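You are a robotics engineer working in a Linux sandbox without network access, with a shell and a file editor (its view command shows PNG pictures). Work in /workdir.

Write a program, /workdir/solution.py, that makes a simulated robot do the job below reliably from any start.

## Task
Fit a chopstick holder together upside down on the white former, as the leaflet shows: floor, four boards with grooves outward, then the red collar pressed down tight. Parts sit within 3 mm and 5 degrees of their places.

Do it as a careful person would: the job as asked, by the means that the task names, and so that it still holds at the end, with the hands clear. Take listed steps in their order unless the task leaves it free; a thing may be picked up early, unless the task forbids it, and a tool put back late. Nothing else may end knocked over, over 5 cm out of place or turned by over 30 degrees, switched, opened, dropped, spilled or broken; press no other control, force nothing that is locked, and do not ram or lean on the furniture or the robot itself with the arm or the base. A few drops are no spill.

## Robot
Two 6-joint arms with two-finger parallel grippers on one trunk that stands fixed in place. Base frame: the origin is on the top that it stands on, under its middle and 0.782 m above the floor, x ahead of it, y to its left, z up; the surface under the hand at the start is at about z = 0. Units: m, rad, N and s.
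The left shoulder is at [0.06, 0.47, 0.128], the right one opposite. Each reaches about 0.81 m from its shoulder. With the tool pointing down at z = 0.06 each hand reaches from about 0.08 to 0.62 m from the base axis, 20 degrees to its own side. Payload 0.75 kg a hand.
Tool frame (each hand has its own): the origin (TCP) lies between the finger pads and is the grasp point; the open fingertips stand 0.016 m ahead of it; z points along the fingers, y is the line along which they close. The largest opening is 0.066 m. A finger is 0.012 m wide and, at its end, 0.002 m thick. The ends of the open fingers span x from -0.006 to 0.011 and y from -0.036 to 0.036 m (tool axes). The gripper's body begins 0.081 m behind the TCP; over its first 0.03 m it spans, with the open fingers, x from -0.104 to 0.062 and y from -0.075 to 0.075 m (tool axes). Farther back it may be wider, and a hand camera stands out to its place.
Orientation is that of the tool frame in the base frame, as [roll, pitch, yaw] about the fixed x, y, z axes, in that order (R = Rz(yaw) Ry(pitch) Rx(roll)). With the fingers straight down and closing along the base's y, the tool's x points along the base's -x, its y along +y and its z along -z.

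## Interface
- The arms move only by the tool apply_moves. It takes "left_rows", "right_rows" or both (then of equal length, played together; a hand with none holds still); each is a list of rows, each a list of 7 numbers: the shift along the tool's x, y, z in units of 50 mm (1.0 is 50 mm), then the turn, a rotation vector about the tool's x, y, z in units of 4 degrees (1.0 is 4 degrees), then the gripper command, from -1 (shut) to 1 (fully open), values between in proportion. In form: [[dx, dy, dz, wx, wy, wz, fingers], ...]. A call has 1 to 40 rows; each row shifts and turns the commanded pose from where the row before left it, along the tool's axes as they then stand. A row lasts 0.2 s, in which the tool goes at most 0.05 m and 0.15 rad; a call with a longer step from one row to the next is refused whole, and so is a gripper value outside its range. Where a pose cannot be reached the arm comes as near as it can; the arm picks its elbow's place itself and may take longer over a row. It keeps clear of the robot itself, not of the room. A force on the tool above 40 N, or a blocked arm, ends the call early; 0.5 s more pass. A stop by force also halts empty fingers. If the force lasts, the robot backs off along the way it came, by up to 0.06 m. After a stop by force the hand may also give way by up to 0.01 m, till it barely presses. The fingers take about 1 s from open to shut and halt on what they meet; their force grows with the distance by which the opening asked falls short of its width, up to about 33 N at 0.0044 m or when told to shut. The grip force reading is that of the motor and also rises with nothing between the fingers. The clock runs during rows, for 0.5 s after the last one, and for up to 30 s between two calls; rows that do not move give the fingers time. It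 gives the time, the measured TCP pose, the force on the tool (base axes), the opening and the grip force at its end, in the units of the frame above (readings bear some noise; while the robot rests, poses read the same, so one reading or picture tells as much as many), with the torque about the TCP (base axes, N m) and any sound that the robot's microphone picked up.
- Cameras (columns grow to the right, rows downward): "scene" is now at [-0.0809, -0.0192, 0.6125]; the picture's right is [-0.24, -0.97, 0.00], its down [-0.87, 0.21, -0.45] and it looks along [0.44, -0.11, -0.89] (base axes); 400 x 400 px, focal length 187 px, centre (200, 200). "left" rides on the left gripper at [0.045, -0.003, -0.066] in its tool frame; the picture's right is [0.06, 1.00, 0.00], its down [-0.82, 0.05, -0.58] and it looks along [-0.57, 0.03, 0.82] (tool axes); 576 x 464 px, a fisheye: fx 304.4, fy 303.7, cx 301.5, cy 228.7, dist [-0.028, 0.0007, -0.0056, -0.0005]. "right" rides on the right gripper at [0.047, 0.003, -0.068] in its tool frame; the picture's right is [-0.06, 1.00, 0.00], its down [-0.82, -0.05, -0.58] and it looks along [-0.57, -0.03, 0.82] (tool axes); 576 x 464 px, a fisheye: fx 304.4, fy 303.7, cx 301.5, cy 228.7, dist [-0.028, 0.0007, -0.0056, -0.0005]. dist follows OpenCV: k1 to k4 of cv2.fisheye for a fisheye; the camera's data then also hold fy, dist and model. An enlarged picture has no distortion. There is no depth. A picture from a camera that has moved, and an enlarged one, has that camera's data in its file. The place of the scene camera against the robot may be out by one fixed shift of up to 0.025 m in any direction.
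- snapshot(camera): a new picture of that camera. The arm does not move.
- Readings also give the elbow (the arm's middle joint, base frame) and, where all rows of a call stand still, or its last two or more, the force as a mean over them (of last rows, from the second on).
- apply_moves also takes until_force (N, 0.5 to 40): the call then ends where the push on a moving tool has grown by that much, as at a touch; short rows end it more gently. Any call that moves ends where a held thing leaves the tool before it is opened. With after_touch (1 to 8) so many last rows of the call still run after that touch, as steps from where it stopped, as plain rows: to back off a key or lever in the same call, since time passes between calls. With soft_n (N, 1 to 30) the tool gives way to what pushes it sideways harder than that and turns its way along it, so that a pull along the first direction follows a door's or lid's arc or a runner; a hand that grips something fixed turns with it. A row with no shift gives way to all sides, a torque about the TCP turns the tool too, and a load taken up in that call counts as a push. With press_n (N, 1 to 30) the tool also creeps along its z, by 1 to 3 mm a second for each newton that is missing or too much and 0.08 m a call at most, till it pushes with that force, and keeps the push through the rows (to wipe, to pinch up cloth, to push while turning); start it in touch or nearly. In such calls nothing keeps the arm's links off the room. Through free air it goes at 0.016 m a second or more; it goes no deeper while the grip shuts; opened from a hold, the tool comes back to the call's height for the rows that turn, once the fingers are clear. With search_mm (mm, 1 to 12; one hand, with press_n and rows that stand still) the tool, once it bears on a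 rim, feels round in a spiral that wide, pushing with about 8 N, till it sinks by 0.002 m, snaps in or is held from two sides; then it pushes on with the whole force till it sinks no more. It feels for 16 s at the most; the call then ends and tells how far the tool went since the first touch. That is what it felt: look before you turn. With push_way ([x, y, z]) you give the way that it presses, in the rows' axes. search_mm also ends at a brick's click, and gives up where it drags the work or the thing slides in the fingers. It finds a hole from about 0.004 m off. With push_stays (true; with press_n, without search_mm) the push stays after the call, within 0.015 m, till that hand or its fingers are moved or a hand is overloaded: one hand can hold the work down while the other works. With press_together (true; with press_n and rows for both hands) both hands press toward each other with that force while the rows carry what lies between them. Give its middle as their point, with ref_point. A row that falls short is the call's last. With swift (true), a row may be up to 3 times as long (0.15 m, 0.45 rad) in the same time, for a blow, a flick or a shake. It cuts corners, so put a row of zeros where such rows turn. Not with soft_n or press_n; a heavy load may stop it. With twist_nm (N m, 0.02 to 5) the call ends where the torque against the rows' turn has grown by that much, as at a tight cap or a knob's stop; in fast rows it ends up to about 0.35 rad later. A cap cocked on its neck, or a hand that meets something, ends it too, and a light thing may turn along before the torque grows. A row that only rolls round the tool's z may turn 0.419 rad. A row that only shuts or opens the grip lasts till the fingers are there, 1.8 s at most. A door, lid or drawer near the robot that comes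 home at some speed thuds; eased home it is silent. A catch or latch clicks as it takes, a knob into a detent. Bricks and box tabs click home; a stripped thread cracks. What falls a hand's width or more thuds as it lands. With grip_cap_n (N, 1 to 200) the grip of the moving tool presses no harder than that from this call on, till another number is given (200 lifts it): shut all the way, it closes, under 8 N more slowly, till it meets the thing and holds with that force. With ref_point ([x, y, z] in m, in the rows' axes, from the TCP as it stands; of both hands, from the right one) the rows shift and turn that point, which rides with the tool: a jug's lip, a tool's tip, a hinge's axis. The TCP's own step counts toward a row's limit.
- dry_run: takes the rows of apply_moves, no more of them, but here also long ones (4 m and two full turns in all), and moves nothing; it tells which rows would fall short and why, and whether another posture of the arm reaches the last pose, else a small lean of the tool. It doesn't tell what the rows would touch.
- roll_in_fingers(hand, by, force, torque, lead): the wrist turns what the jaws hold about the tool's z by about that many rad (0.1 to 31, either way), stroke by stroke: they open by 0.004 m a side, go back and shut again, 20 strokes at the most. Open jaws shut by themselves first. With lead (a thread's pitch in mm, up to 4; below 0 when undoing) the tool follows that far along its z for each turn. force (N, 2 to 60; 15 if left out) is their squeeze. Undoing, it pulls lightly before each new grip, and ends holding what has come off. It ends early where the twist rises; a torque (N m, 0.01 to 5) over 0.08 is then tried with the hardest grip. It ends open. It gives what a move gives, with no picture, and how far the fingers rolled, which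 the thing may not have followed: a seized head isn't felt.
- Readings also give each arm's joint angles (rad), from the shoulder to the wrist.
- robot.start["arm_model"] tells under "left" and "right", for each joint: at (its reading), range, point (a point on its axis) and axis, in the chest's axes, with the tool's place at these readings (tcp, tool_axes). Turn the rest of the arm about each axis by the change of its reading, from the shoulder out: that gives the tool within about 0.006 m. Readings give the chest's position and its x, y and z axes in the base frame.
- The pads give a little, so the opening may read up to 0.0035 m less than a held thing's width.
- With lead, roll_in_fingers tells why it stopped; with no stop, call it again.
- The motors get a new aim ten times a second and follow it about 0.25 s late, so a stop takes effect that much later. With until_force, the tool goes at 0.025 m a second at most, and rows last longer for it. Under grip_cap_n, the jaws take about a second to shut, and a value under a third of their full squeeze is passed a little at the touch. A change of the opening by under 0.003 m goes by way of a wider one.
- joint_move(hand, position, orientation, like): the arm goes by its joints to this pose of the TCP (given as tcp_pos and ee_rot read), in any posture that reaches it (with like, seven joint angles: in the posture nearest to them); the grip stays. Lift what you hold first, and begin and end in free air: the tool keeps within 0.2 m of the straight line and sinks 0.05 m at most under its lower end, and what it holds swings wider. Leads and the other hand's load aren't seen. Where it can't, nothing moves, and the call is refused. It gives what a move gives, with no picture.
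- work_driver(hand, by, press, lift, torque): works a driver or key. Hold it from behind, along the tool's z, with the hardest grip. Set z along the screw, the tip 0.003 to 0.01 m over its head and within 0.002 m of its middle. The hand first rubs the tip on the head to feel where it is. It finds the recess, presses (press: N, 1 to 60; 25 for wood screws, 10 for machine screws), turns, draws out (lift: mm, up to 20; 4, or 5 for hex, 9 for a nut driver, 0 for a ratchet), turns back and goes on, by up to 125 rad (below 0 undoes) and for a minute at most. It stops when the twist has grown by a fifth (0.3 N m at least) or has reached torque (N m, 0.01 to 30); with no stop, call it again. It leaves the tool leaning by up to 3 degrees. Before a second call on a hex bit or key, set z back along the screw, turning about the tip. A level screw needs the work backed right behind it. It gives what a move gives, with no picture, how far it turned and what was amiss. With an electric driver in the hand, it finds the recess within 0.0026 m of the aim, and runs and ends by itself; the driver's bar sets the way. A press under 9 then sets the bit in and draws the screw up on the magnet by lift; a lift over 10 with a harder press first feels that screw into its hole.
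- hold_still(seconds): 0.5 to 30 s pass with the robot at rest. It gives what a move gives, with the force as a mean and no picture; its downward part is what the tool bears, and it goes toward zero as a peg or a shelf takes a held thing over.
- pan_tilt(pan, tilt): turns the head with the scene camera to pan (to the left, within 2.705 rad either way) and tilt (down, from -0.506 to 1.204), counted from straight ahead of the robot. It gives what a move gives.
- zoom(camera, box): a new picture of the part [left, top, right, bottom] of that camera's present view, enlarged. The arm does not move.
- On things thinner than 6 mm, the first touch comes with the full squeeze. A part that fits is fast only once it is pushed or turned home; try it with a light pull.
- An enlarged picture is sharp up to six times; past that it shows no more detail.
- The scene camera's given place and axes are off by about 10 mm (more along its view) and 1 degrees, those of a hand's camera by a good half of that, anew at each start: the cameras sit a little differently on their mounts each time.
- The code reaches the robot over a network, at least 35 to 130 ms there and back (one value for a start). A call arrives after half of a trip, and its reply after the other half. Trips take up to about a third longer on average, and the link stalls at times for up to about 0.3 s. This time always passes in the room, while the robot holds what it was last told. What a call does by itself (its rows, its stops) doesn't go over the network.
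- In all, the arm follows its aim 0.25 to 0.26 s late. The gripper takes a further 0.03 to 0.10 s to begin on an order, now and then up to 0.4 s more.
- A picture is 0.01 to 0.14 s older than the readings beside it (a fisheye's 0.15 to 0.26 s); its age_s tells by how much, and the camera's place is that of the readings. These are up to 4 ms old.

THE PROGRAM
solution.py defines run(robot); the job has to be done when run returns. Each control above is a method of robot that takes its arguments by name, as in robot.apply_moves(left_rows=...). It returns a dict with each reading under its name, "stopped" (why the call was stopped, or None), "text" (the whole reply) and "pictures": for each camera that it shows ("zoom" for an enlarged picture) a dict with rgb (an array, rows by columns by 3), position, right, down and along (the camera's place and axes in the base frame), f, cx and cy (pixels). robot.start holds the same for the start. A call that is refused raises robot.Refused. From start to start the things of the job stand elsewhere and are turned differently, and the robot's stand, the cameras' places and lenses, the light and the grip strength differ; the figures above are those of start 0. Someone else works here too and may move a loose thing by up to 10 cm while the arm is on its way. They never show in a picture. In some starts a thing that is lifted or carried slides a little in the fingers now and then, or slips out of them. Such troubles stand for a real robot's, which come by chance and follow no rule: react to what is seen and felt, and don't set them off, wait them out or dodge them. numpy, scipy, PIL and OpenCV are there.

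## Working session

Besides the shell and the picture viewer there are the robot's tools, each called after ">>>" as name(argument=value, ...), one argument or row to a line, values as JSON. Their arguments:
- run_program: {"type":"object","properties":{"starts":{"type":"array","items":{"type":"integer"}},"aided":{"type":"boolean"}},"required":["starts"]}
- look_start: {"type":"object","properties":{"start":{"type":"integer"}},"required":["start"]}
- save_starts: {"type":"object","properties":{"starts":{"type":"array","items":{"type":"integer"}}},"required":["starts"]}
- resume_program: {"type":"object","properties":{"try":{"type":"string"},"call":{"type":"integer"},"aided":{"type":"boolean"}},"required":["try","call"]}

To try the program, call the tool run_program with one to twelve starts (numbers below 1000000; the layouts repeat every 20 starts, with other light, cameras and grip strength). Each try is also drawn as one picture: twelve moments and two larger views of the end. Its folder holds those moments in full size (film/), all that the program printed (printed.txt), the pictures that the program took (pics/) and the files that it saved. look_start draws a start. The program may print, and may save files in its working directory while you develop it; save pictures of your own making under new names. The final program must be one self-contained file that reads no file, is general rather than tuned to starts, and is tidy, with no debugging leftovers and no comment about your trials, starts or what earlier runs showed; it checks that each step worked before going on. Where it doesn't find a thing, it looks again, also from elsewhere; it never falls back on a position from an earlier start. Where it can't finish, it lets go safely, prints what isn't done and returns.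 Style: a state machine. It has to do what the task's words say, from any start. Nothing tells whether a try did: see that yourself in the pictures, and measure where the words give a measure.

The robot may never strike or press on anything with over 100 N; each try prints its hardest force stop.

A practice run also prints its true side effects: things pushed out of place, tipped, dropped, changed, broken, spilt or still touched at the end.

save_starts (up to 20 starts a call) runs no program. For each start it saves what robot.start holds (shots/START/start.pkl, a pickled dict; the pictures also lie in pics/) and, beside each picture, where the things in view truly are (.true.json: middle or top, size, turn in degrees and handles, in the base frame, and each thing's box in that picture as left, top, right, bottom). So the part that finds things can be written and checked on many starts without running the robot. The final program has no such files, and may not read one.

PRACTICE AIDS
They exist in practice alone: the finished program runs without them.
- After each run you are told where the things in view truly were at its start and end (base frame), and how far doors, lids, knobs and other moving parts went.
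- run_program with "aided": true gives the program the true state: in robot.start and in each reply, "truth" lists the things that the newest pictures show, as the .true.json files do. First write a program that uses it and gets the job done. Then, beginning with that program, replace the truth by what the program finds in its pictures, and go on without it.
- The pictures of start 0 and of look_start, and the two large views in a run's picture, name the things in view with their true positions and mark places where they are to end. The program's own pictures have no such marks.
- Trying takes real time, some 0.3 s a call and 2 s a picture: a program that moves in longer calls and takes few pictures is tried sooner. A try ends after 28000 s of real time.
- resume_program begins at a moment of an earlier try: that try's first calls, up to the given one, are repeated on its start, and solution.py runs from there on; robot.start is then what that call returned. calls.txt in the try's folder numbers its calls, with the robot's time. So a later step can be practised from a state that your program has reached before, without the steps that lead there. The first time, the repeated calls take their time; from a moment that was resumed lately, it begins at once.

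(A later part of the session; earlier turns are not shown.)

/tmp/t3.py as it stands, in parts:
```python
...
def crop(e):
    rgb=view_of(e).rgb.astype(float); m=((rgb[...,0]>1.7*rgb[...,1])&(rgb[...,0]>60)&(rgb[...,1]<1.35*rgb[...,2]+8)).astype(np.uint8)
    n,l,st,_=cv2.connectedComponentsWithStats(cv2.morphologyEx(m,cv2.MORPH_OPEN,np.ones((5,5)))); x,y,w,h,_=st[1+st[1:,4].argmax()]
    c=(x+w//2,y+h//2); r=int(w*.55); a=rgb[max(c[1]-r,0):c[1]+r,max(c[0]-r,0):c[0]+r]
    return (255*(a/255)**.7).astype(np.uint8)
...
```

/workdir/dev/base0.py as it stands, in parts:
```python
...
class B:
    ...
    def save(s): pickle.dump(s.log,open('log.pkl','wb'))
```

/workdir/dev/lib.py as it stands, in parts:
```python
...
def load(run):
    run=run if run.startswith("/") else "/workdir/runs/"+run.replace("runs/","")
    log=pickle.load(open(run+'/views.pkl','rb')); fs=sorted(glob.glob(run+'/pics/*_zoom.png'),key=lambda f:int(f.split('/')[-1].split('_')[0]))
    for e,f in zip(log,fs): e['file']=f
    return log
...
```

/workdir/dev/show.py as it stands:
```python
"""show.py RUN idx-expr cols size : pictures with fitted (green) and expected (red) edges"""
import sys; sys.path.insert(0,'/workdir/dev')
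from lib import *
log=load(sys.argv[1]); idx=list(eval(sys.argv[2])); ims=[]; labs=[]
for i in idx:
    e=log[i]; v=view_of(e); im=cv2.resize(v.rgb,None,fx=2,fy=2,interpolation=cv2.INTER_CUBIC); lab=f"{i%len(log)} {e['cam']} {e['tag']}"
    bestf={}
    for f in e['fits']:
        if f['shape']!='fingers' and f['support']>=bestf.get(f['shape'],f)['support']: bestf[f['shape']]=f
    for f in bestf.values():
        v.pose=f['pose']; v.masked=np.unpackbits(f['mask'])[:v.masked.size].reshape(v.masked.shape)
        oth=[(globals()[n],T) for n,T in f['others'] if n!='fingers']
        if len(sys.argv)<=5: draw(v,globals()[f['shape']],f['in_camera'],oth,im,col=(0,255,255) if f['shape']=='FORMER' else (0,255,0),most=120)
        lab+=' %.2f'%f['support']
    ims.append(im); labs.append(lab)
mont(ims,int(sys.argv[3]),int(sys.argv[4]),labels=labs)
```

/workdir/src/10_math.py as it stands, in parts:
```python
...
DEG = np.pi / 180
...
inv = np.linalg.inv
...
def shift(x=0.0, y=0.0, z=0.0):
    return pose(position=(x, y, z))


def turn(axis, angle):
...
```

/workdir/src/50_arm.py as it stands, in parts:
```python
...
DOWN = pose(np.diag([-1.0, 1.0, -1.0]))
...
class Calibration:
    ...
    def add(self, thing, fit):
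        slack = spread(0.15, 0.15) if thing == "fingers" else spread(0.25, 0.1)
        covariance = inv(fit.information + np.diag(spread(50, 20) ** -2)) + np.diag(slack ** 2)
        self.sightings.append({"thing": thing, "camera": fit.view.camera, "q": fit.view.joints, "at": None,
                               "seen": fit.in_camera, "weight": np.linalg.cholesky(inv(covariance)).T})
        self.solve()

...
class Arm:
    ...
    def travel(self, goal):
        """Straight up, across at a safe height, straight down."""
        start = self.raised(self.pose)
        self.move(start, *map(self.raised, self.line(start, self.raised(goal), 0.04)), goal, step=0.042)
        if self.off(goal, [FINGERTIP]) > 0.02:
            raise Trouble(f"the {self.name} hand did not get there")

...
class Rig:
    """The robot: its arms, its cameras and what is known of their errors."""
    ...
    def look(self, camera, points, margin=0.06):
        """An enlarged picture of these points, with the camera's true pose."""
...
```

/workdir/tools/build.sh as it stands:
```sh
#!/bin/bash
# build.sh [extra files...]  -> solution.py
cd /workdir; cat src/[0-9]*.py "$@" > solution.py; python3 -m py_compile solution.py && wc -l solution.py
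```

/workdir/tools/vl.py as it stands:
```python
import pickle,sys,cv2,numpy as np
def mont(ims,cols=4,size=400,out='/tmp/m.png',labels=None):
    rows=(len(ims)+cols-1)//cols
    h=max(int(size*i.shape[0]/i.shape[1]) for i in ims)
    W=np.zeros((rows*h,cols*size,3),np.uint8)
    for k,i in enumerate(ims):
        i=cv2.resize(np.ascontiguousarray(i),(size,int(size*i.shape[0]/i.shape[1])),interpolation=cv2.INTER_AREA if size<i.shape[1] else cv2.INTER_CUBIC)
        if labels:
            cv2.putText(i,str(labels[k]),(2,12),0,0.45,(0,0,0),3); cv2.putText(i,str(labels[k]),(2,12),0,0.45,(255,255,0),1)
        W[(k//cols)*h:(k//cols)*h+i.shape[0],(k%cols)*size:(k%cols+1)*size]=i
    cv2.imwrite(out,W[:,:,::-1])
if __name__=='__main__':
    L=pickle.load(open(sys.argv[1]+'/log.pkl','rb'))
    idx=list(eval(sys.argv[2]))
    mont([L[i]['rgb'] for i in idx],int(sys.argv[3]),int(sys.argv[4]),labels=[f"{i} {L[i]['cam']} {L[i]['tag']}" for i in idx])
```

```bash
cd /workdir; git init -q 2>/dev/null; printf 'runs\nshots\npics\nstart0\n__pycache__\n' > .gitignore; git add -A >/dev/null 2>&1; git -c user.name=x -c user.email=x@x commit -qm "016" 2>&1 | tail -1; grep -v '^    \. pic' runs/016_start7/out.txt | cut -c1-330 | awk '/>> place_board far/{f=1} f' | sed 's/REVIEW \[[^]]*\]/REVIEW/' | head -120
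```

```text
bash: line 77: git: command not found
>> place_board far wide board call 284 pic 83 t 456.0
   SLID WIDE pic 83 [0.03 0.   6.85] [-0.    0.53 -0.05] tips now [  1.84  -0.05 113.21]
    = held vs seat [14.0 2.1 20.8 | -0.1 2.5 0.3] [-3.9, -5.1, -2.4]
    ~ settle right 2.1 -> 0.6 in 8 call 299
    = held vs seat [2.2 0.6 14.7 | 0.2 2.3 -0.2] [1.0, 0.7, -3.1]
    ~ settle right 3.2 -> 3.0 in 10 call 311
    = held vs seat [3.7 1.9 10.2 | 0.4 1.6 0.0] [1.2, 0.9, 18.8]
    ~ settle right 3.2 -> 2.4 in 10 call 324
    = held vs seat [3.8 2.0 10.3 | 0.3 3.0 0.0] [1.3, -0.1, 21.0]
    ~ settle right 3.3 -> 0.9 in 9 call 336
   SLID WIDE pic 88 [ 0.29 -0.02 -9.54] [ 0.2  -1.84 -0.32] tips now [  2.2   -0.07 101.87]
    = held vs seat [4.7 -0.3 10.0 | 0.5 0.4 -0.4] [4.4, 5.1, 6.0]
    ~ settle right 4.4 -> 1.8 in 10 call 349
   SLID WIDE pic 89 [ 0.14  0.01 -6.08] [-0.2  -1.52 -0.19] tips now [ 2.34 -0.05 95.79]
    = held vs seat [4.8 1.3 10.1 | 0.4 0.3 0.0] [1.5, 0.9, 18.9]
    ~ settle right 4.1 -> 2.2 in 10 call 362
   SLID WIDE pic 90 [-0.28  0.   -8.82] [-0.5  -1.64 -0.01] tips now [ 2.06 -0.05 86.97]
    = held vs seat [5.6 1.8 10.4 | 0.4 0.1 -0.2] [0.6, 1.8, 17.0]
Trouble in PLACE_BOARD: the board would not stand
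>> recover far wide board call 364 pic 91 t 544.1
    # grip left 66.0 F 0.0 moved [0.0 -0.0 0.0 | -0.0 0.0 0.0] call 365
   SLID WIDE pic 91 [-0.04  0.1   4.61] [ 1.44 -0.34  0.16] tips now [ 2.02  0.04 91.58]
>> place_board far wide board call 367 pic 92 t 547.8
    = held vs seat [11.7 1.0 15.3 | -0.5 3.2 0.2] [-4.5, -5.9, -2.6]
    ~ settle right 2.0 -> 1.7 in 10 call 382
    = held vs seat [2.8 1.5 14.0 | 0.4 2.1 -0.3] [4.3, 6.6, 0.2]
    ~ settle right 1.1 -> 0.7 in 3 call 387
    = held vs seat [3.2 1.2 15.3 | 0.1 2.1 -0.2] [6.1, 7.2, 0.6]
    ~ settle right 1.9 -> 0.8 in 7 call 396
    = held vs seat [2.3 -1.2 12.2 | -0.2 2.2 -0.0] [3.5, 3.7, 1.2]
    ~ settle right 2.3 -> 0.5 in 6 call 404
    = held vs seat [-1.3 0.2 1.0 | 0.3 2.9 0.1] [4.1, 6.5, 2.4]
    # grip right 66.0 F 0.0 moved [-0.7 1.4 3.5 | -0.2 -0.1 0.1] call 407
>> review collar call 408 pic 98 t 587.2
   REVIEW [0.2 0.6 0.2|-0.1 0.2 -0.1] [0.1 -0.4 -0.2|0.1 0.0 -0.0] [3.2 -0.7 0.0|0.1 3.0 -0.1] [3.5 -0.8 0.7|0.2 3.3 -0.1]
>> lean_board collar call 410 pic 99 t 589.2
    # grip right 0.0 F 23.8 moved [0.3 0.6 0.2 | -0.0 0.3 0.5] call 411
    ~ settle right 4.3 -> 1.0 in 2 call 414
>> review collar call 418 pic 99 t 615.5
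   REVIEW [3.2 0.1 -0.4|-0.1 3.0 -0.1] [0.1 -0.3 -0.3|0.1 0.1 0.1] [-0.0 -0.8 0.1|0.1 -0.1 0.0] [3.1 -0.4 0.0|0.2 3.1 -0.0]
>> lean_board collar call 420 pic 100 t 617.2
    # grip right 0.0 F 25.7 moved [-0.3 0.8 0.1 | -0.2 -0.1 -0.0] call 421
    ~ settle right 1.4 -> 0.7 in 1 call 423
>> review collar call 427 pic 100 t 641.1
   REVIEW [3.2 -0.2 -0.0|-0.1 3.0 -0.0] [3.5 0.4 -0.2|0.1 3.3 0.1] [0.2 -0.8 0.5|0.1 0.1 0.1] [0.1 -0.4 0.0|0.0 0.0 0.0]
>> lean_board collar call 429 pic 101 t 642.9
    # grip right 0.0 F 23.7 moved [0.1 0.6 0.4 | 0.0 0.1 -0.1] call 430
    ~ settle right 3.9 -> 0.6 in 3 call 434
>> review collar call 438 pic 101 t 665.8
   REVIEW [0.1 0.5 -0.2|-0.1 0.1 0.0] [3.3 0.2 -0.2|0.2 3.3 0.1] [-0.0 -0.7 0.4|0.1 -0.0 0.1] [0.3 -0.6 0.7|0.1 0.3 -0.0]
>> pick collar call 440 pic 102 t 670.1
    ~ settle right 5.4 -> 0.3 in 3 call 446
    ~ settle right 4.1 -> 0.6 in 4 call 452
    # grip right 20.9 F 33.0 moved [0.2 0.0 0.2 | -0.0 -0.0 -0.0] call 454
>> place_collar collar call 456 pic 106 t 691.8
    = held vs seat [1.4 -1.7 92.3 | -0.4 -0.2 0.5] [-2.8, -4.0, -2.4]
    ~ settle right 3.2 -> 0.3 in 8 call 467
    = held vs seat [-6.2 -6.7 86.6 | 9.1 -9.3 -0.0] [1.4, 2.9, 0.9]
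    ~ settle right 2.5 -> 0.5 in 4 call 473
   SLID COLLAR pic 108 [ 0.97 -0.28 -0.67] [ 2.08 11.2  -0.36] tips now [62.65 -0.36  2.3 ]
    = held vs seat [3.5 3.5 74.6 | 2.7 11.3 -0.5] [-1.5, -0.6, 7.6]
Trouble in PLACE_COLLAR: the collar caught on a board
>> recover collar call 476 pic 109 t 715.3
    # grip left 66.0 F 0.1 moved [0.0 -0.0 0.0 | -0.0 -0.0 0.0] call 477
>> place_collar collar call 479 pic 110 t 718.8
    = held vs seat [-0.2 -2.0 93.6 | -0.1 -0.2 -0.7] [-3.3, -5.4, -2.2]
    ~ settle right 1.8 -> 0.6 in 1 call 483
    = held vs seat [-5.0 -6.7 85.0 | 9.0 -9.4 0.6] [1.8, 3.0, -1.1]
    ~ settle right 1.7 -> 0.8 in 5 call 490
    = held vs seat [-5.7 -6.7 86.8 | 9.0 -9.1 0.2] [-2.5, -4.4, -2.0]
    ~ settle right 1.7 -> 0.7 in 3 call 495
   SLID COLLAR pic 113 [ 0.39  0.07 -0.22] [-0.68  4.46 -0.09] tips now [63.09 -0.23  1.99]
    = held vs seat [3.0 4.6 73.4 | 0.4 5.0 -0.3] [1.7, 2.6, 7.0]
Trouble in PLACE_COLLAR: the collar caught on a board
>> recover collar call 498 pic 114 t 739.0
    # grip left 66.0 F 0.1 moved [0.0 -0.0 0.0 | -0.0 -0.0 0.0] call 499
>> place_collar collar call 501 pic 115 t 742.5
    = held vs seat [0.2 -1.9 94.2 | -0.3 0.1 -0.0] [-2.5, -5.3, -2.1]
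    ~ settle right 1.7 -> 0.5 in 2 call 506
Trouble in PLACE_COLLAR: the former is not where it was
>> recover collar call 507 pic 117 t 747.9
    # grip left 66.0 F 0.1 moved [0.0 -0.0 0.0 | -0.0 -0.0 0.0] call 508
    ~ settle right 2.3 -> 0.6 in 2 call 512
    # grip right 43.9 F 0.0 moved [0.4 1.0 2.5 | -0.3 0.5 -0.1] call 514
>> review collar call 518 pic 119 t 764.4
   REVIEW [0.2 -0.3 -0.0|0.0 0.2 -0.3] [0.1 0.3 0.2|-0.0 0.0 0.0] [0.4 0.1 0.4|-0.1 0.3 0.0] [16.0 -0.7 -0.5|0.2 15.3 -0.2]
>> lean_board collar call 520 pic 120 t 768.8
    # grip right 0.0 F 24.4 moved [-0.6 0.7 0.7 | -0.1 -0.1 -0.0] call 521
    ~ settle right 3.0 -> 0.9 in 1 call 523
>> review collar call 528 pic 120 t 798.4
   REVIEW [0.5 -0.7 -0.2|0.1 0.5 -0.2] [0.1 0.8 0.0|-0.1 0.1 0.1] [0.6 0.1 0.4|-0.1 0.5 0.1] [-0.3 0.1 0.1|0.0 -0.3 -0.1]
>> pick collar call 530 pic 121 t 800.2
>> survey collar call 530 pic 121 t 800.2
   LOOSE [('COLLAR', '[224.8 -321.3 11.7 | -0.2 -0.1 39.4]', False)]
>> pick collar call 535 pic 125 t 808.7
    ~ settle right 3.8 -> 2.6 in 10 call 548
    ~ settle right 3.2 -> 0.8 in 3 call 553
    ~ settle right 3.8 -> 1.0 in 3 call 558
    # grip right 20.9 F 32.7 moved [-0.5 -0.0 -0.4 | 0.0 -0.1 -0.2] call 560
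>> place_collar collar call 562 pic 130 t 838.6
   SLID COLLAR pic 130 [-0.42 -0.69  0.23] [-0.12 -4.58  0.25] tips now [60.66 -0.83  4.98]
    = held vs seat [3.8 0.1 90.2 | -0.5 -5.0 0.7] [-2.6, -3.8, -3.0]
    ~ settle right 2.4 -> 0.4 in 4 call 569
    = held vs seat [-6.5 -6.1 85.9 | 9.2 -9.1 -0.1] [1.6, 3.3, -0.7]
    ~ settle right 3.0 -> 0.8 in 4 call 575
    = held vs seat [2.8 2.9 60.8 | 0.3 0.0 -0.2] [2.4, 4.8, 0.5]
    = held vs seat [-0.9 -2.2 47.0 | -0.1 -0.1 0.1] [0.9, 0.2, 0.7]
    = held vs seat [-0.1 -0.1 23.9 | -0.6 0.7 0.1] [-0.7, 1.3, 1.4]
    = held vs seat [-0.9 -0.8 3.4 | 0.5 0.2 -0.1] [2.4, 2.6, 1.3]
    # grip right 43.9 F 0.1 moved [3.3 -3.6 1.9 | -0.2 0.2 0.6] call 586
>> review  call 587 pic 136 t 870.3
   REVIEW [-0.1 -0.4 -0.1|0.1 -0.1 -0.0] [0.4 0.4 -0.4|-0.1 0.3 -0.0] [0.4 -0.4 0.5|0.0 0.3 -0.0] [-0.2 0.5 0.1|-0.1 -0.1 -0.0] [-0.5 -0.4 2.0|0.1 -0.8 -0.0]
>> press_collar  call 589 pic 137 t 875.1
    press z 139.3 aim 6.9 [-0.4, -2.0, 0.0] 0.066
    press z 139.7 aim 14.3 [-2.1, -3.2, -2.4] 0.066
    press z 140.0 aim 22.0 [2.5, 3.7, -1.1] 0.066
    ~ settle right 4.6 -> 0.6 in 2 call 592
    press z 88.9 aim 3.7 [-0.6, 0.0, 3.2] 0.066
    press z 85.2 aim 4.4 [-0.3, 0.3, 1.3] 0.066
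    press z 81.4 aim 5.2 [0.4, 1.0, 2.0] 0.066
```

```bash
cd /workdir && grep 'press z' runs/016_start7/out.txt | tail -16; echo; grep -E 'press z|REVIEW' runs/016_start2/out.txt | tail -18 | sed 's/.*\(\[[^]]*|[^]]*\]\)$/\1/'; grep -E 'pic 11[056] ' runs/016_start7/out.txt; python3 dev/show.py 016_start7 "[85,106,107,108,110,116]" 3 400
```

```text
    press z 139.7 aim 14.3 [-2.1, -3.2, -2.4] 0.066
    press z 140.0 aim 22.0 [2.5, 3.7, -1.1] 0.066
    press z 88.9 aim 3.7 [-0.6, 0.0, 3.2] 0.066
    press z 85.2 aim 4.4 [-0.3, 0.3, 1.3] 0.066
    press z 81.4 aim 5.2 [0.4, 1.0, 2.0] 0.066
    press z 80.4 aim 3.1 [-0.8, 0.0, 5.7] 0.066
    press z 79.3 aim 1.2 [0.6, 0.7, 11.9] 0.066
    press z 79.0 aim -1.5 [0.0, 0.6, 14.9] 0.066
    press z 78.4 aim -4.0 [-1.2, -0.6, 16.4] 0.066
    press z 78.1 aim -6.7 [-2.2, -2.6, 19.3] 0.066
    press z 77.7 aim -9.3 [-3.7, -4.1, 20.0] 0.066
    press z 77.2 aim -11.9 [-4.5, -5.9, 23.6] 0.066
    press z 77.1 aim -14.8 [-3.1, -4.8, 25.9] 0.066
    press z 76.6 aim -17.3 [-5.2, -8.3, 28.9] 0.066
    press z 76.8 aim -0.1 [-1.1, -5.3, 10.8] 0.066
    press z 149.9 aim 23.0 [0.1, -0.2, -2.3] 0.066

[17.0 0.5 -1.0|-0.1 16.3 -0.1]
[17.3 0.0 -1.5|0.2 16.7 -0.0]
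[0.1 0.5 0.1|-0.0 0.1 0.0]
[-0.7 0.3 1.7|-0.2 -0.5 -0.0]
    press z 134.0 aim 11.5 [2.2, 3.0, 1.0] 0.0659
    press z 137.3 aim 18.3 [1.6, 2.2, -0.4] 0.0659
    press z 140.6 aim 18.0 [0.2, 0.8, -2.5] 0.0659
    press z 84.8 aim 3.8 [0.2, -0.2, 2.2] 0.0659
    press z 81.5 aim 4.1 [0.5, 0.7, 0.7] 0.0659
    press z 79.6 aim 3.0 [0.5, 0.2, 3.6] 0.0659
    press z 78.7 aim 0.9 [-1.4, -1.7, 10.6] 0.0659
    press z 78.3 aim -1.7 [-2.4, -2.7, 13.6] 0.0659
    press z 77.8 aim -4.2 [-3.1, -4.6, 17.7] 0.0659
    press z 77.2 aim -6.7 [-4.1, -5.4, 22.6] 0.0659
    press z 76.4 aim -8.9 [-5.8, -7.9, 28.1] 0.0659
    press z 76.5 aim -0.1 [0.4, 1.1, 11.2] 0.0659
    press z 148.8 aim 18.0 [2.1, 0.4, -2.4] 0.0659
[-0.6 0.2 -1.2|0.2 -1.7 -0.0]
>> place_collar collar call 479 pic 110 t 718.8
    . pic 110 right COLLAR sup 0.87 d [0.2 -0.1 0.1 | 0.0 -0.0 -0.0]
    . pic 110 right COLLAR sup 0.87 d [0.2 -0.1 0.1 | 0.0 -0.1 0.0]
    . pic 110 right FORMER sup 0.86 d [-0.4 -0.6 0.2 | -0.0 0.0 0.7]
>> place_collar collar call 501 pic 115 t 742.5
    . pic 115 right COLLAR sup 0.83 d [0.0 -0.0 -0.0 | -0.0 0.0 0.1]
    . pic 115 right COLLAR sup 0.83 d [0.0 -0.0 -0.1 | -0.0 0.0 0.1]
    . pic 115 right FORMER sup 0.90 d [0.3 0.4 -0.3 | 0.1 -0.1 -0.0]
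    . pic 116 right COLLAR sup 0.85 d [-0.0 0.0 -0.1 | -0.0 -0.0 -0.0]
    . pic 116 right COLLAR sup 0.85 d [-0.0 0.0 -0.1 | -0.0 0.0 -0.0]
    . pic 116 right FORMER sup 0.00 d [0.0 -0.0 -0.0 | 0.0 -0.0 0.0]
```

View /tmp/m.png

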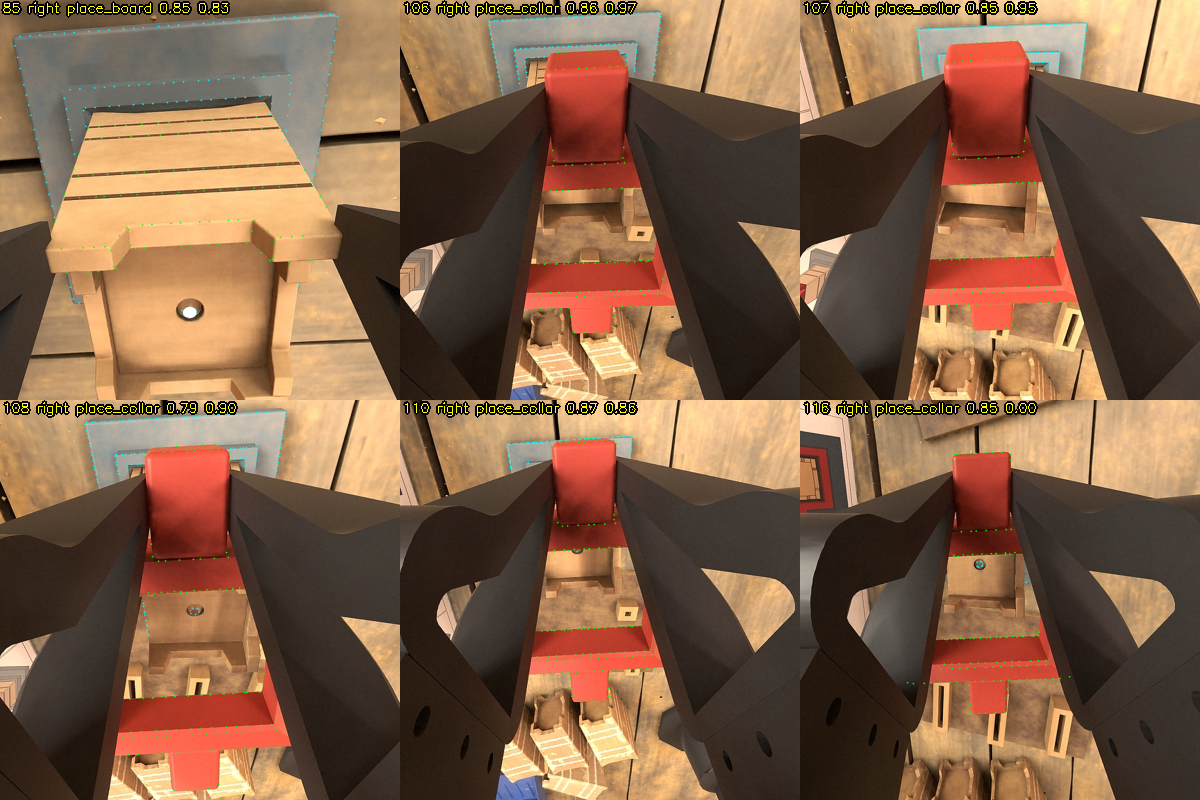

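```bash
cd /workdir && ls runs/016_start2/film runs/016_start2 | head -40; python3 -c "
from PIL import Image
im=Image.open('runs/016_start2/film.png'); print(im.size); w,h=im.size; im.crop((0,int(h*0.55),w,h)).save('/tmp/m.png')"; python3 -c "
import json;d=json.load(open('/workdir/shots/0/pics/000_scene.true.json'));print([k for k in d]);print([t for t in d['things'] if 'collar' in t['name'] or 'former' in t['name'] or 'wide' in t['name']])"; ls runs/003_start7/pics runs/004_start0/pics runs/002_start0/pics | head -50 | tr '\n' ' '
```

```text
runs/016_start2:
calls.txt
film
film.png
moves.pkl
out.txt
pics
printed.txt
solution.py
views.pkl

runs/016_start2/film:
00_0s.png
01_37s.png
02_74s.png
03_99s.png
04_128s.png
05_163s.png
06_207s.png
07_260s.png
08_328s.png
09_405s.png
10_503s.png
11_616s.png
(1280, 1000)
['time_s', 'things']
[{'name': 'wide side board', 'centre': [0.411, 0.112, 0.068], 'size': [0.07, 0.006, 0.118], 'yaw': -87.0, 'tilt': 0, 'foot_top_z': [0.009, 0.127], 'box': [116, 145, 143, 168]}, {'name': 'wide side board', 'centre': [0.331, 0.108, 0.068], 'size': [0.07, 0.006, 0.118], 'yaw': -87.0, 'tilt': 0, 'foot_top_z': [0.009, 0.127], 'box': [118, 163, 147, 186]}, {'name': 'clamping collar', 'centre': [0.262, -0.324, 0.018], 'size': [0.149, 0.089, 0.018], 'yaw': 4.0, 'tilt': 0, 'foot_top_z': [0.009, 0.027], 'box': [240, 161, 273, 196]}, {'name': 'gluing former', 'centre': [0.325, -0.15, 0.06], 'size': [0.13, 0.13, 0.119], 'yaw': -90.0, 'tilt': 0, 'foot_top_z': [0.0, 0.119], 'box': [186, 150, 227, 193]}]
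runs/002_start0/pics: 000_left.json 000_left.png 000_right.json 000_right.png 000_scene.json 000_scene.png  runs/003_start7/pics: 000_left.json 000_left.png 000_right.json 000_right.png 000_scene.json 000_scene.png 001_zoom.json 001_zoom.png 002_zoom.json 002_zoom.png 003_zoom.json 003_zoom.png 004_zoom.json 004_zoom.png 005_zoom.json 005_zoom.png 006_zoom.json 006_zoom.png 007_zoom.json 007_zoom.png 008_zoom.json 008_zoom.png 009_zoom.json 009_zoom.png 010_zoom.json 010_zoom.png 011_left.json 011_left.png  runs/004_start0/pics: 000_left.json 000_left.png 000_right.json 000_right.png 000_scene.json 000_scene.png 048_zoom.json 048_zoom.png 049_zoom.json 049_zoom.png 051_zoom.json 
```

View /tmp/m.png

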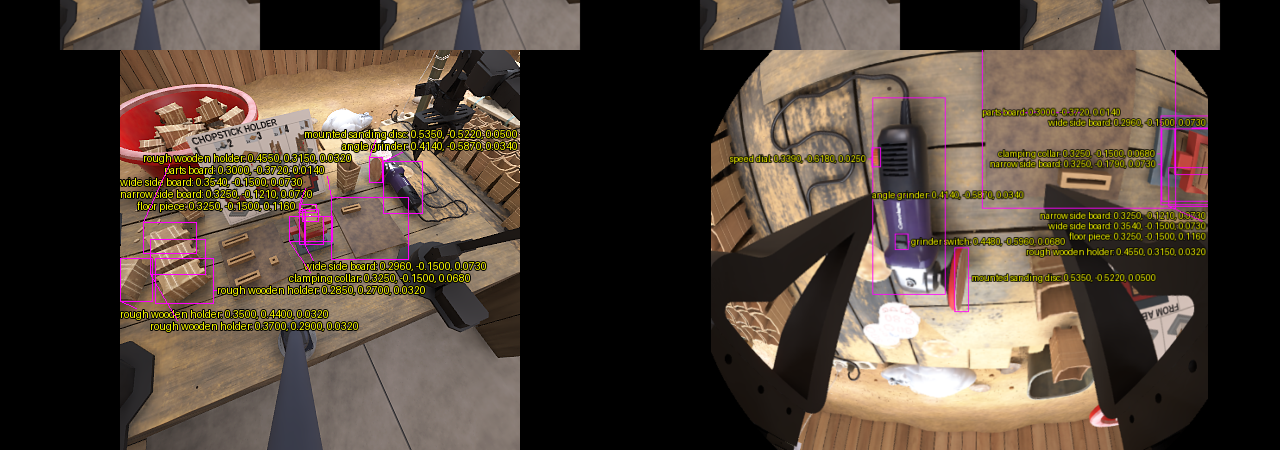

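```bash
cd /workdir && python3 - <<'E'
import sys,glob; sys.path.insert(0,'/workdir/dev')
from lib import *
fs=sorted(glob.glob('/workdir/runs/003_start7/pics/*zoom.png'))
mont([np.array(Image.open(f).convert('RGB')) for f in fs],5,220,labels=[f[-12:] for f in fs])
E
```

```text
(no output)
```

View /tmp/m.png

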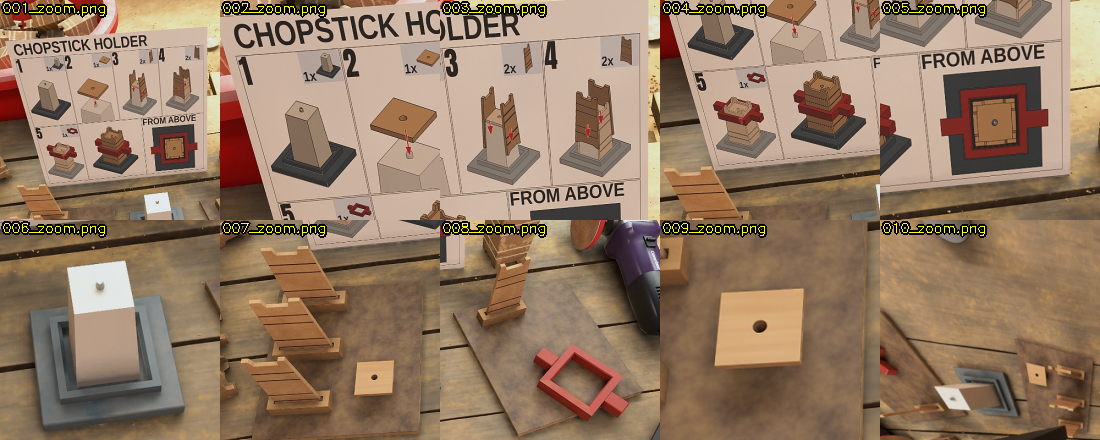

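```bash
cd /workdir && cat > dev/exp_leaf.py <<'E'


def run(robot):
    rig=Rig(robot); arm=rig.arms['right']
    arm.travel(shift(.46,-.085,.115)@turn('y',-15*DEG)@DOWN)
    for z,m in ((.065,.4),(.065,.28),(.05,.28)):
        rig.look('right',(.578,-.075,z),m)
E
bash tools/build.sh dev/exp_leaf.py
```

```text
1590 solution.py
```

>>> run_program(
  starts=[2],
  aided=true,
)

```text
start 2: the program ran to its end; ended at 3 s after 5 calls; force stops 0; side effects: none; picture: runs/017_start2/film.png
truly, at the start (base frame, m): narrow side board middle [0.23, 0.092, 0.068], turned -84.0 degrees; narrow side board middle [0.385, -0.34, 0.068], turned -92.0 degrees; wide side board middle [0.389, 0.108, 0.068], turned -84.0 degrees; wide side board middle [0.31, 0.1, 0.068], turned -84.0 degrees; floor piece middle [0.265, 0.0, 0.028], turned -84.0 degrees; clamping collar middle [0.238, -0.398, 0.018], turned 82.0 degrees; gluing former middle [0.325, -0.15, 0.06], turned -90.0 degrees; rough wooden holder middle [0.285, 0.27, 0.032], turned -160.0 degrees; rough wooden holder middle [0.37, 0.29, 0.032], turned -162.0 degrees; parts board middle [0.31, 0.055, 0.014], turned -84.0 degrees; rough wooden holder middle [0.455, 0.315, 0.032], turned -157.0 degrees; holder leaflet middle [0.601, -0.072, 0.133], turned -83.0 degrees; parts board middle [0.3, -0.372, 0.014], turned -92.0 degrees; rough wooden holder middle [0.58, 0.25, 0.059], turned -62.0 degrees; rough wooden holder middle [0.35, 0.44, 0.032], turned -110.0 degrees; rough wooden holder middle [0.525, -0.381, 0.059], turned -82.0 degrees
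truly, at the end (base frame, m): narrow side board middle [0.23, 0.092, 0.068], turned -84.0 degrees; narrow side board middle [0.385, -0.34, 0.068], turned -92.0 degrees; wide side board middle [0.389, 0.108, 0.068], turned -84.0 degrees; wide side board middle [0.31, 0.1, 0.068], turned -84.0 degrees; floor piece middle [0.265, 0.0, 0.028], turned -84.0 degrees; clamping collar middle [0.238, -0.398, 0.018], turned 82.0 degrees; holder leaflet middle [0.601, -0.072, 0.133], turned -83.0 degrees; gluing former middle [0.325, -0.15, 0.06], turned -90.0 degrees; parts board middle [0.31, 0.055, 0.014], turned -84.0 degrees; rough wooden holder middle [0.285, 0.27, 0.032], turned -160.0 degrees; rough wooden holder middle [0.37, 0.29, 0.032], turned -162.0 degrees; rough wooden holder middle [0.525, -0.381, 0.059], turned -82.0 degrees; rough wooden holder middle [0.455, 0.315, 0.032], turned -157.0 degrees; parts board middle [0.3, -0.372, 0.014], turned -92.0 degrees; rough wooden holder middle [0.58, 0.25, 0.059], turned -62.0 degrees; rough wooden holder middle [0.35, 0.44, 0.032], turned -110.0 degrees
```

```bash
cd /workdir && python3 - <<'E'
import sys,glob; sys.path.insert(0,'/workdir/dev')
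from lib import *
fs=sorted(glob.glob('/workdir/runs/017_start2/pics/*zoom.png')); print(fs)
mont([np.array(Image.open(f).convert('RGB')) for f in fs],3,300,labels=[f[-12:] for f in fs])
E
```

```text
['/workdir/runs/017_start2/pics/003_zoom.png', '/workdir/runs/017_start2/pics/004_zoom.png', '/workdir/runs/017_start2/pics/005_zoom.png']
```

View /tmp/m.png

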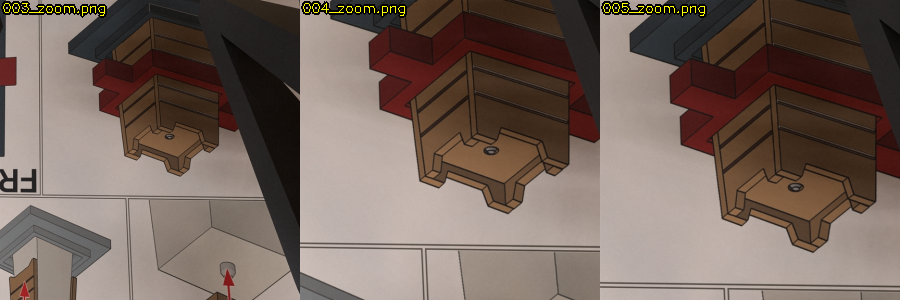

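```bash
cd /workdir && python3 - <<'E'
import numpy as np,cv2
im=cv2.imread('runs/017_start2/pics/005_zoom.png')[::-1,::-1]
im=(255*(im/255.)**0.55).astype(np.uint8)
c=cv2.resize(im[76:576,100:480],None,fx=2,fy=2,interpolation=cv2.INTER_CUBIC); cv2.imwrite('/tmp/m.png',c)
E
```

```text
(no output)
```

View /tmp/m.png

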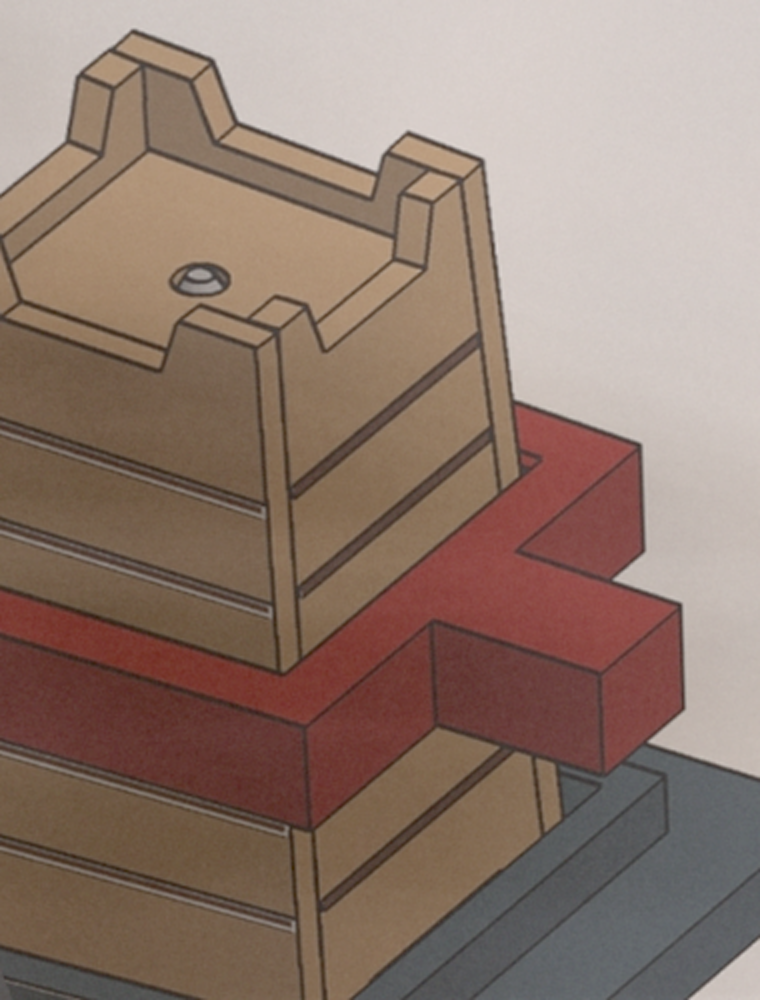

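```bash
cd /workdir && python3 - <<'E'
import numpy as np
from scipy.optimize import least_squares
B=[((257,347),(29.05,29,132)),((278,331),(23.55,29,131.7)),((485,160),(-29.05,29,132)),((463,180),(-23.55,29,131.7)),((134,32),(-29.05,-29,132)),((111,51),(-23.55,-29,131.7)),
((266,511),(30.4,30.35,105.5)),((273,611),(31.2,31.2,89.3)),((288,831),(33.1,33,52.7)),((295,926),(33.9,33.85,36.5)),((292,493),(24.85,30.4,105.5)),((480,339),(-24.85,30.4,105.5)),((298,594),(25.7,31.2,89.3)),((492,435),(-25.7,31.2,89.3)),((322,907),(28.4,33.9,36.5)),
((200,279),(0,0,119)),((148,151),(-24.2,-24.2,119)),((666,773),(-46.25,46.25,24)),((667,831),(-46.25,46.25,14))]
C=[((305,725),(44.45,44.45,9)),((311,829),(44.45,44.45,-9)),((641,444),(-44.45,44.45,9)),((644,549),(-44.45,44.45,-9)),((433,622),(11,44.45,9)),((600,673),(11,74.45,9)),((681,603),(-11,74.45,9)),((516,551),(-11,44.45,9)),((604,774),(11,74.45,-9)),((684,707),(-11,74.45,-9)),((437,725),(11,44.45,-9))]
u=np.array([p for p,_ in B+C])/500.
def res(z):
    X=np.array([x for _,x in B]+[np.add(x,(0,0,z)) for _,x in C])/100; X=np.c_[X,np.ones(len(X))]
    A=np.r_[np.c_[X,0*X,-u[:,:1]*X[:,:3]],np.c_[0*X,X,-u[:,1:]*X[:,:3]]]; p=np.r_[np.linalg.lstsq(A,u.T.ravel(),rcond=None)[0],1].reshape(3,4)
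    q=X@p.T; return np.sqrt(np.mean((q[:,:2]/q[:,2:]-u)**2))*500,p
for z in np.arange(67,74.1,.5): print(z,round(res(z)[0],2),end='; ')
z=min(np.arange(60,80,.05),key=lambda z:res(z)[0]); p=res(z)[1]; print('best',z)
for r in (32,32.5,33,33.5,34):
    print(r,[(lambda q:(q[:2]/q[2]*500).round())(p@np.r_[np.array([s*r,r,z+9])/100,1]) for s in (1,-1)])
E
```

```text
67.0 6.9; 67.5 6.28; 68.0 5.67; 68.5 5.07; 69.0 4.49; 69.5 3.93; 70.0 3.4; 70.5 2.91; 71.0 2.48; 71.5 2.16; 72.0 1.98; 72.5 2.0; 73.0 2.2; 73.5 2.54; 74.0 2.98; best 72.1999999999993
32 [array([280., 664.]), array([524., 463.])]
32.5 [array([281., 666.]), array([528., 463.])]
33 [array([282., 669.]), array([533., 462.])]
33.5 [array([283., 671.]), array([538., 461.])]
34 [array([284., 673.]), array([543., 461.])]
```

```bash
cd /workdir; python3 - <<'E'
import numpy as np,cv2
from scipy.optimize import least_squares
from scipy.ndimage import map_coordinates
im=cv2.imread('/tmp/m.png'); g=cv2.GaussianBlur(im.max(2).astype(np.float32),(0,0),1)
B=[((257,347),(29.05,29,132)),((485,160),(-29.05,29,132)),((134,32),(-29.05,-29,132)),((266,511),(30.4,30.35,105.5)),((295,926),(33.9,33.85,36.5)),((480,339),(-24.85,30.4,105.5)),((322,907),(28.4,33.9,36.5)),((200,279),(0,0,119)),((666,773),(-46.25,46.25,24)),((667,831),(-46.25,46.25,14)),((305,725),(44.45,44.45,81.2)),((311,829),(44.45,44.45,63.2)),((641,444),(-44.45,44.45,81.2)),((600,673),(11,74.45,81.2)),((684,707),(-11,74.45,63.2))]
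u=np.array([p for p,_ in B])/500.; X=np.c_[np.array([x for _,x in B])/100,np.ones(len(B))]
A=np.r_[np.c_[X,0*X,-u[:,:1]*X[:,:3]],np.c_[0*X,X,-u[:,1:]*X[:,:3]]]; p=np.linalg.lstsq(A,u.T.ravel(),rcond=None)[0]
def lines(z,R,r,hw,hl,rim,rz,fz,nz,o):
    W=lambda zz:o-.05085*(zz-14); t,b=z+9,z-9; T=132.14; I=W(T)-5.5
    L=[((W(T),W(T),T),(W(84),W(84),84)),((I,W(T),T),(W(86)-5.5,W(86),86)),((-W(T),W(T),T),(-W(84),W(84),84)),((-I,W(T),T),(5.5-W(84),W(84),84)),((W(50),W(50),50),(W(27),W(27),27)),((W(50)-5.5,W(50),50),(W(27)-5.5,W(27),27)),((-W(31),W(31),31),(-W(24),W(24),24)),
    ((W(T),W(T),T),(W(T),16,T)),((-W(T),W(T),T),(-W(T),16,T)),((-W(T),-W(T),T),(-W(T),-16,T)),((W(T),W(T),T),(16,W(T),T)),((-W(T),W(T),T),(-16,W(T),T)),((-W(T),-W(T),T),(-16,-W(T),T)),
    ((W(nz),12,nz),(W(nz),-12,nz)),((-W(nz),12,nz),(-W(nz),-12,nz)),((12,W(nz),nz),(-12,W(nz),nz)),((8,-W(nz),nz),(-12,-W(nz),nz)),
    ((-24,-23,fz),(-24,15,fz)),((-23,-24,fz),(10,-24,fz)),
    ((R,R,t),(R,-5,t)),((R,R,b),(R,-5,b)),((R,R,t),(hw,R,t)),((R,R,b),(hw,R,b)),((-R,R,t),(-hw,R,t)),((-R,R,t),(-R,25,t)),((R,R,t),(R,R,b)),((-R,R,t),(-R,R,b)),((r,r,t),(r,-10,t)),((r,r,t),(-r,r,t)),
    ((hw,R,t),(hw,hl,t)),((-hw,R,t),(-hw,hl,t)),((hw,hl,t),(-hw,hl,t)),((hw,R,b),(hw,hl,b)),((hw,hl,b),(-hw,hl,b)),((hw,hl,t),(hw,hl,b)),((-hw,hl,t),(-hw,hl,b)),((hw,R,t),(hw,R,b)),
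    ((-rim,rim,rz),(20,rim,rz)),((-rim,rim,14),(5,rim,14)),((-rim,rim,rz),(-rim,rim,14)),((-65,35,14),(-65,48,14)),((-38,65,14),(-20,65,14))]
    return np.array(L,float)
names='z R r hw hl rim rz fz nz o'.split(); g0=np.array([72.2,44.45,34,11,74.45,46.25,24,119,123.1,35.05]); x=np.r_[p,g0]
s=np.linspace(.12,.88,14)[None,:,None]
def proj(x):
    L=lines(*x[11:]); P=(L[:,:1]*(1-s)+L[:,1:]*s)/100; q=P@np.r_[x[:11],1].reshape(3,4)[:,:3].T+np.r_[x[3],x[7],1]; return q[...,:2]/q[...,2:]*500
for reach in (7,5,4,3,3):
    U=proj(x); d=U[:,-1]-U[:,0]; n=np.c_[-d[:,1],d[:,0]]/np.hypot(*d.T)[:,None]; k=np.arange(-reach,reach+.01,.1)
    f=lambda o:map_coordinates(g,np.moveaxis((U[:,:,None]+n[:,None,None]*(k+o)[:,None])[...,::-1],-1,0),order=1,mode='nearest')
    off=k[(np.minimum(f(4),f(-4))*.3+(f(4)+f(-4))*.35-f(0)).argmax(-1)]; tg=U+n[:,None]*off[...,None]
    r=least_squares(lambda x:np.r_[((proj(x)-tg)*n[:,None]).sum(-1).ravel(),(x[11:]-g0)*[0,10,1,1,10,3,1,3,1,30]],x,loss='soft_l1',f_scale=.7,x_scale='jac'); x=r.x
print(dict(zip(names,x[11:].round(2))),np.median(abs(r.fun)),np.sqrt(np.linalg.inv(r.jac.T@r.jac)[11,11]))
print(r.fun[:-10].reshape(-1,14).mean(1).round(1))
E
```

```text
{'z': np.float64(73.07), 'R': np.float64(44.46), 'r': np.float64(34.04), 'hw': np.float64(10.98), 'hl': np.float64(74.37), 'rim': np.float64(46.01), 'rz': np.float64(23.89), 'fz': np.float64(118.16), 'nz': np.float64(123.14), 'o': np.float64(35.03)} 0.3075065271053705 0.07658710023088384
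[-0.5 -0.1 -0.6 -0.7 -0.2  0.1  0.1 -0.5 -0.7 -0.1 -0.4  0.6  0.2  0.1
 -0.3 -0.2  0.  -0.   0.   0.6 -1.1 -0.9 -0.2  1.  -0.  -0.4 -0.6 -0.2
 -0.1  0.5  1.1 -0.8  0.8 -0.2 -0.3 -0.5 -0.4  0.   0.2 -0.1  0.1  0.1]
```

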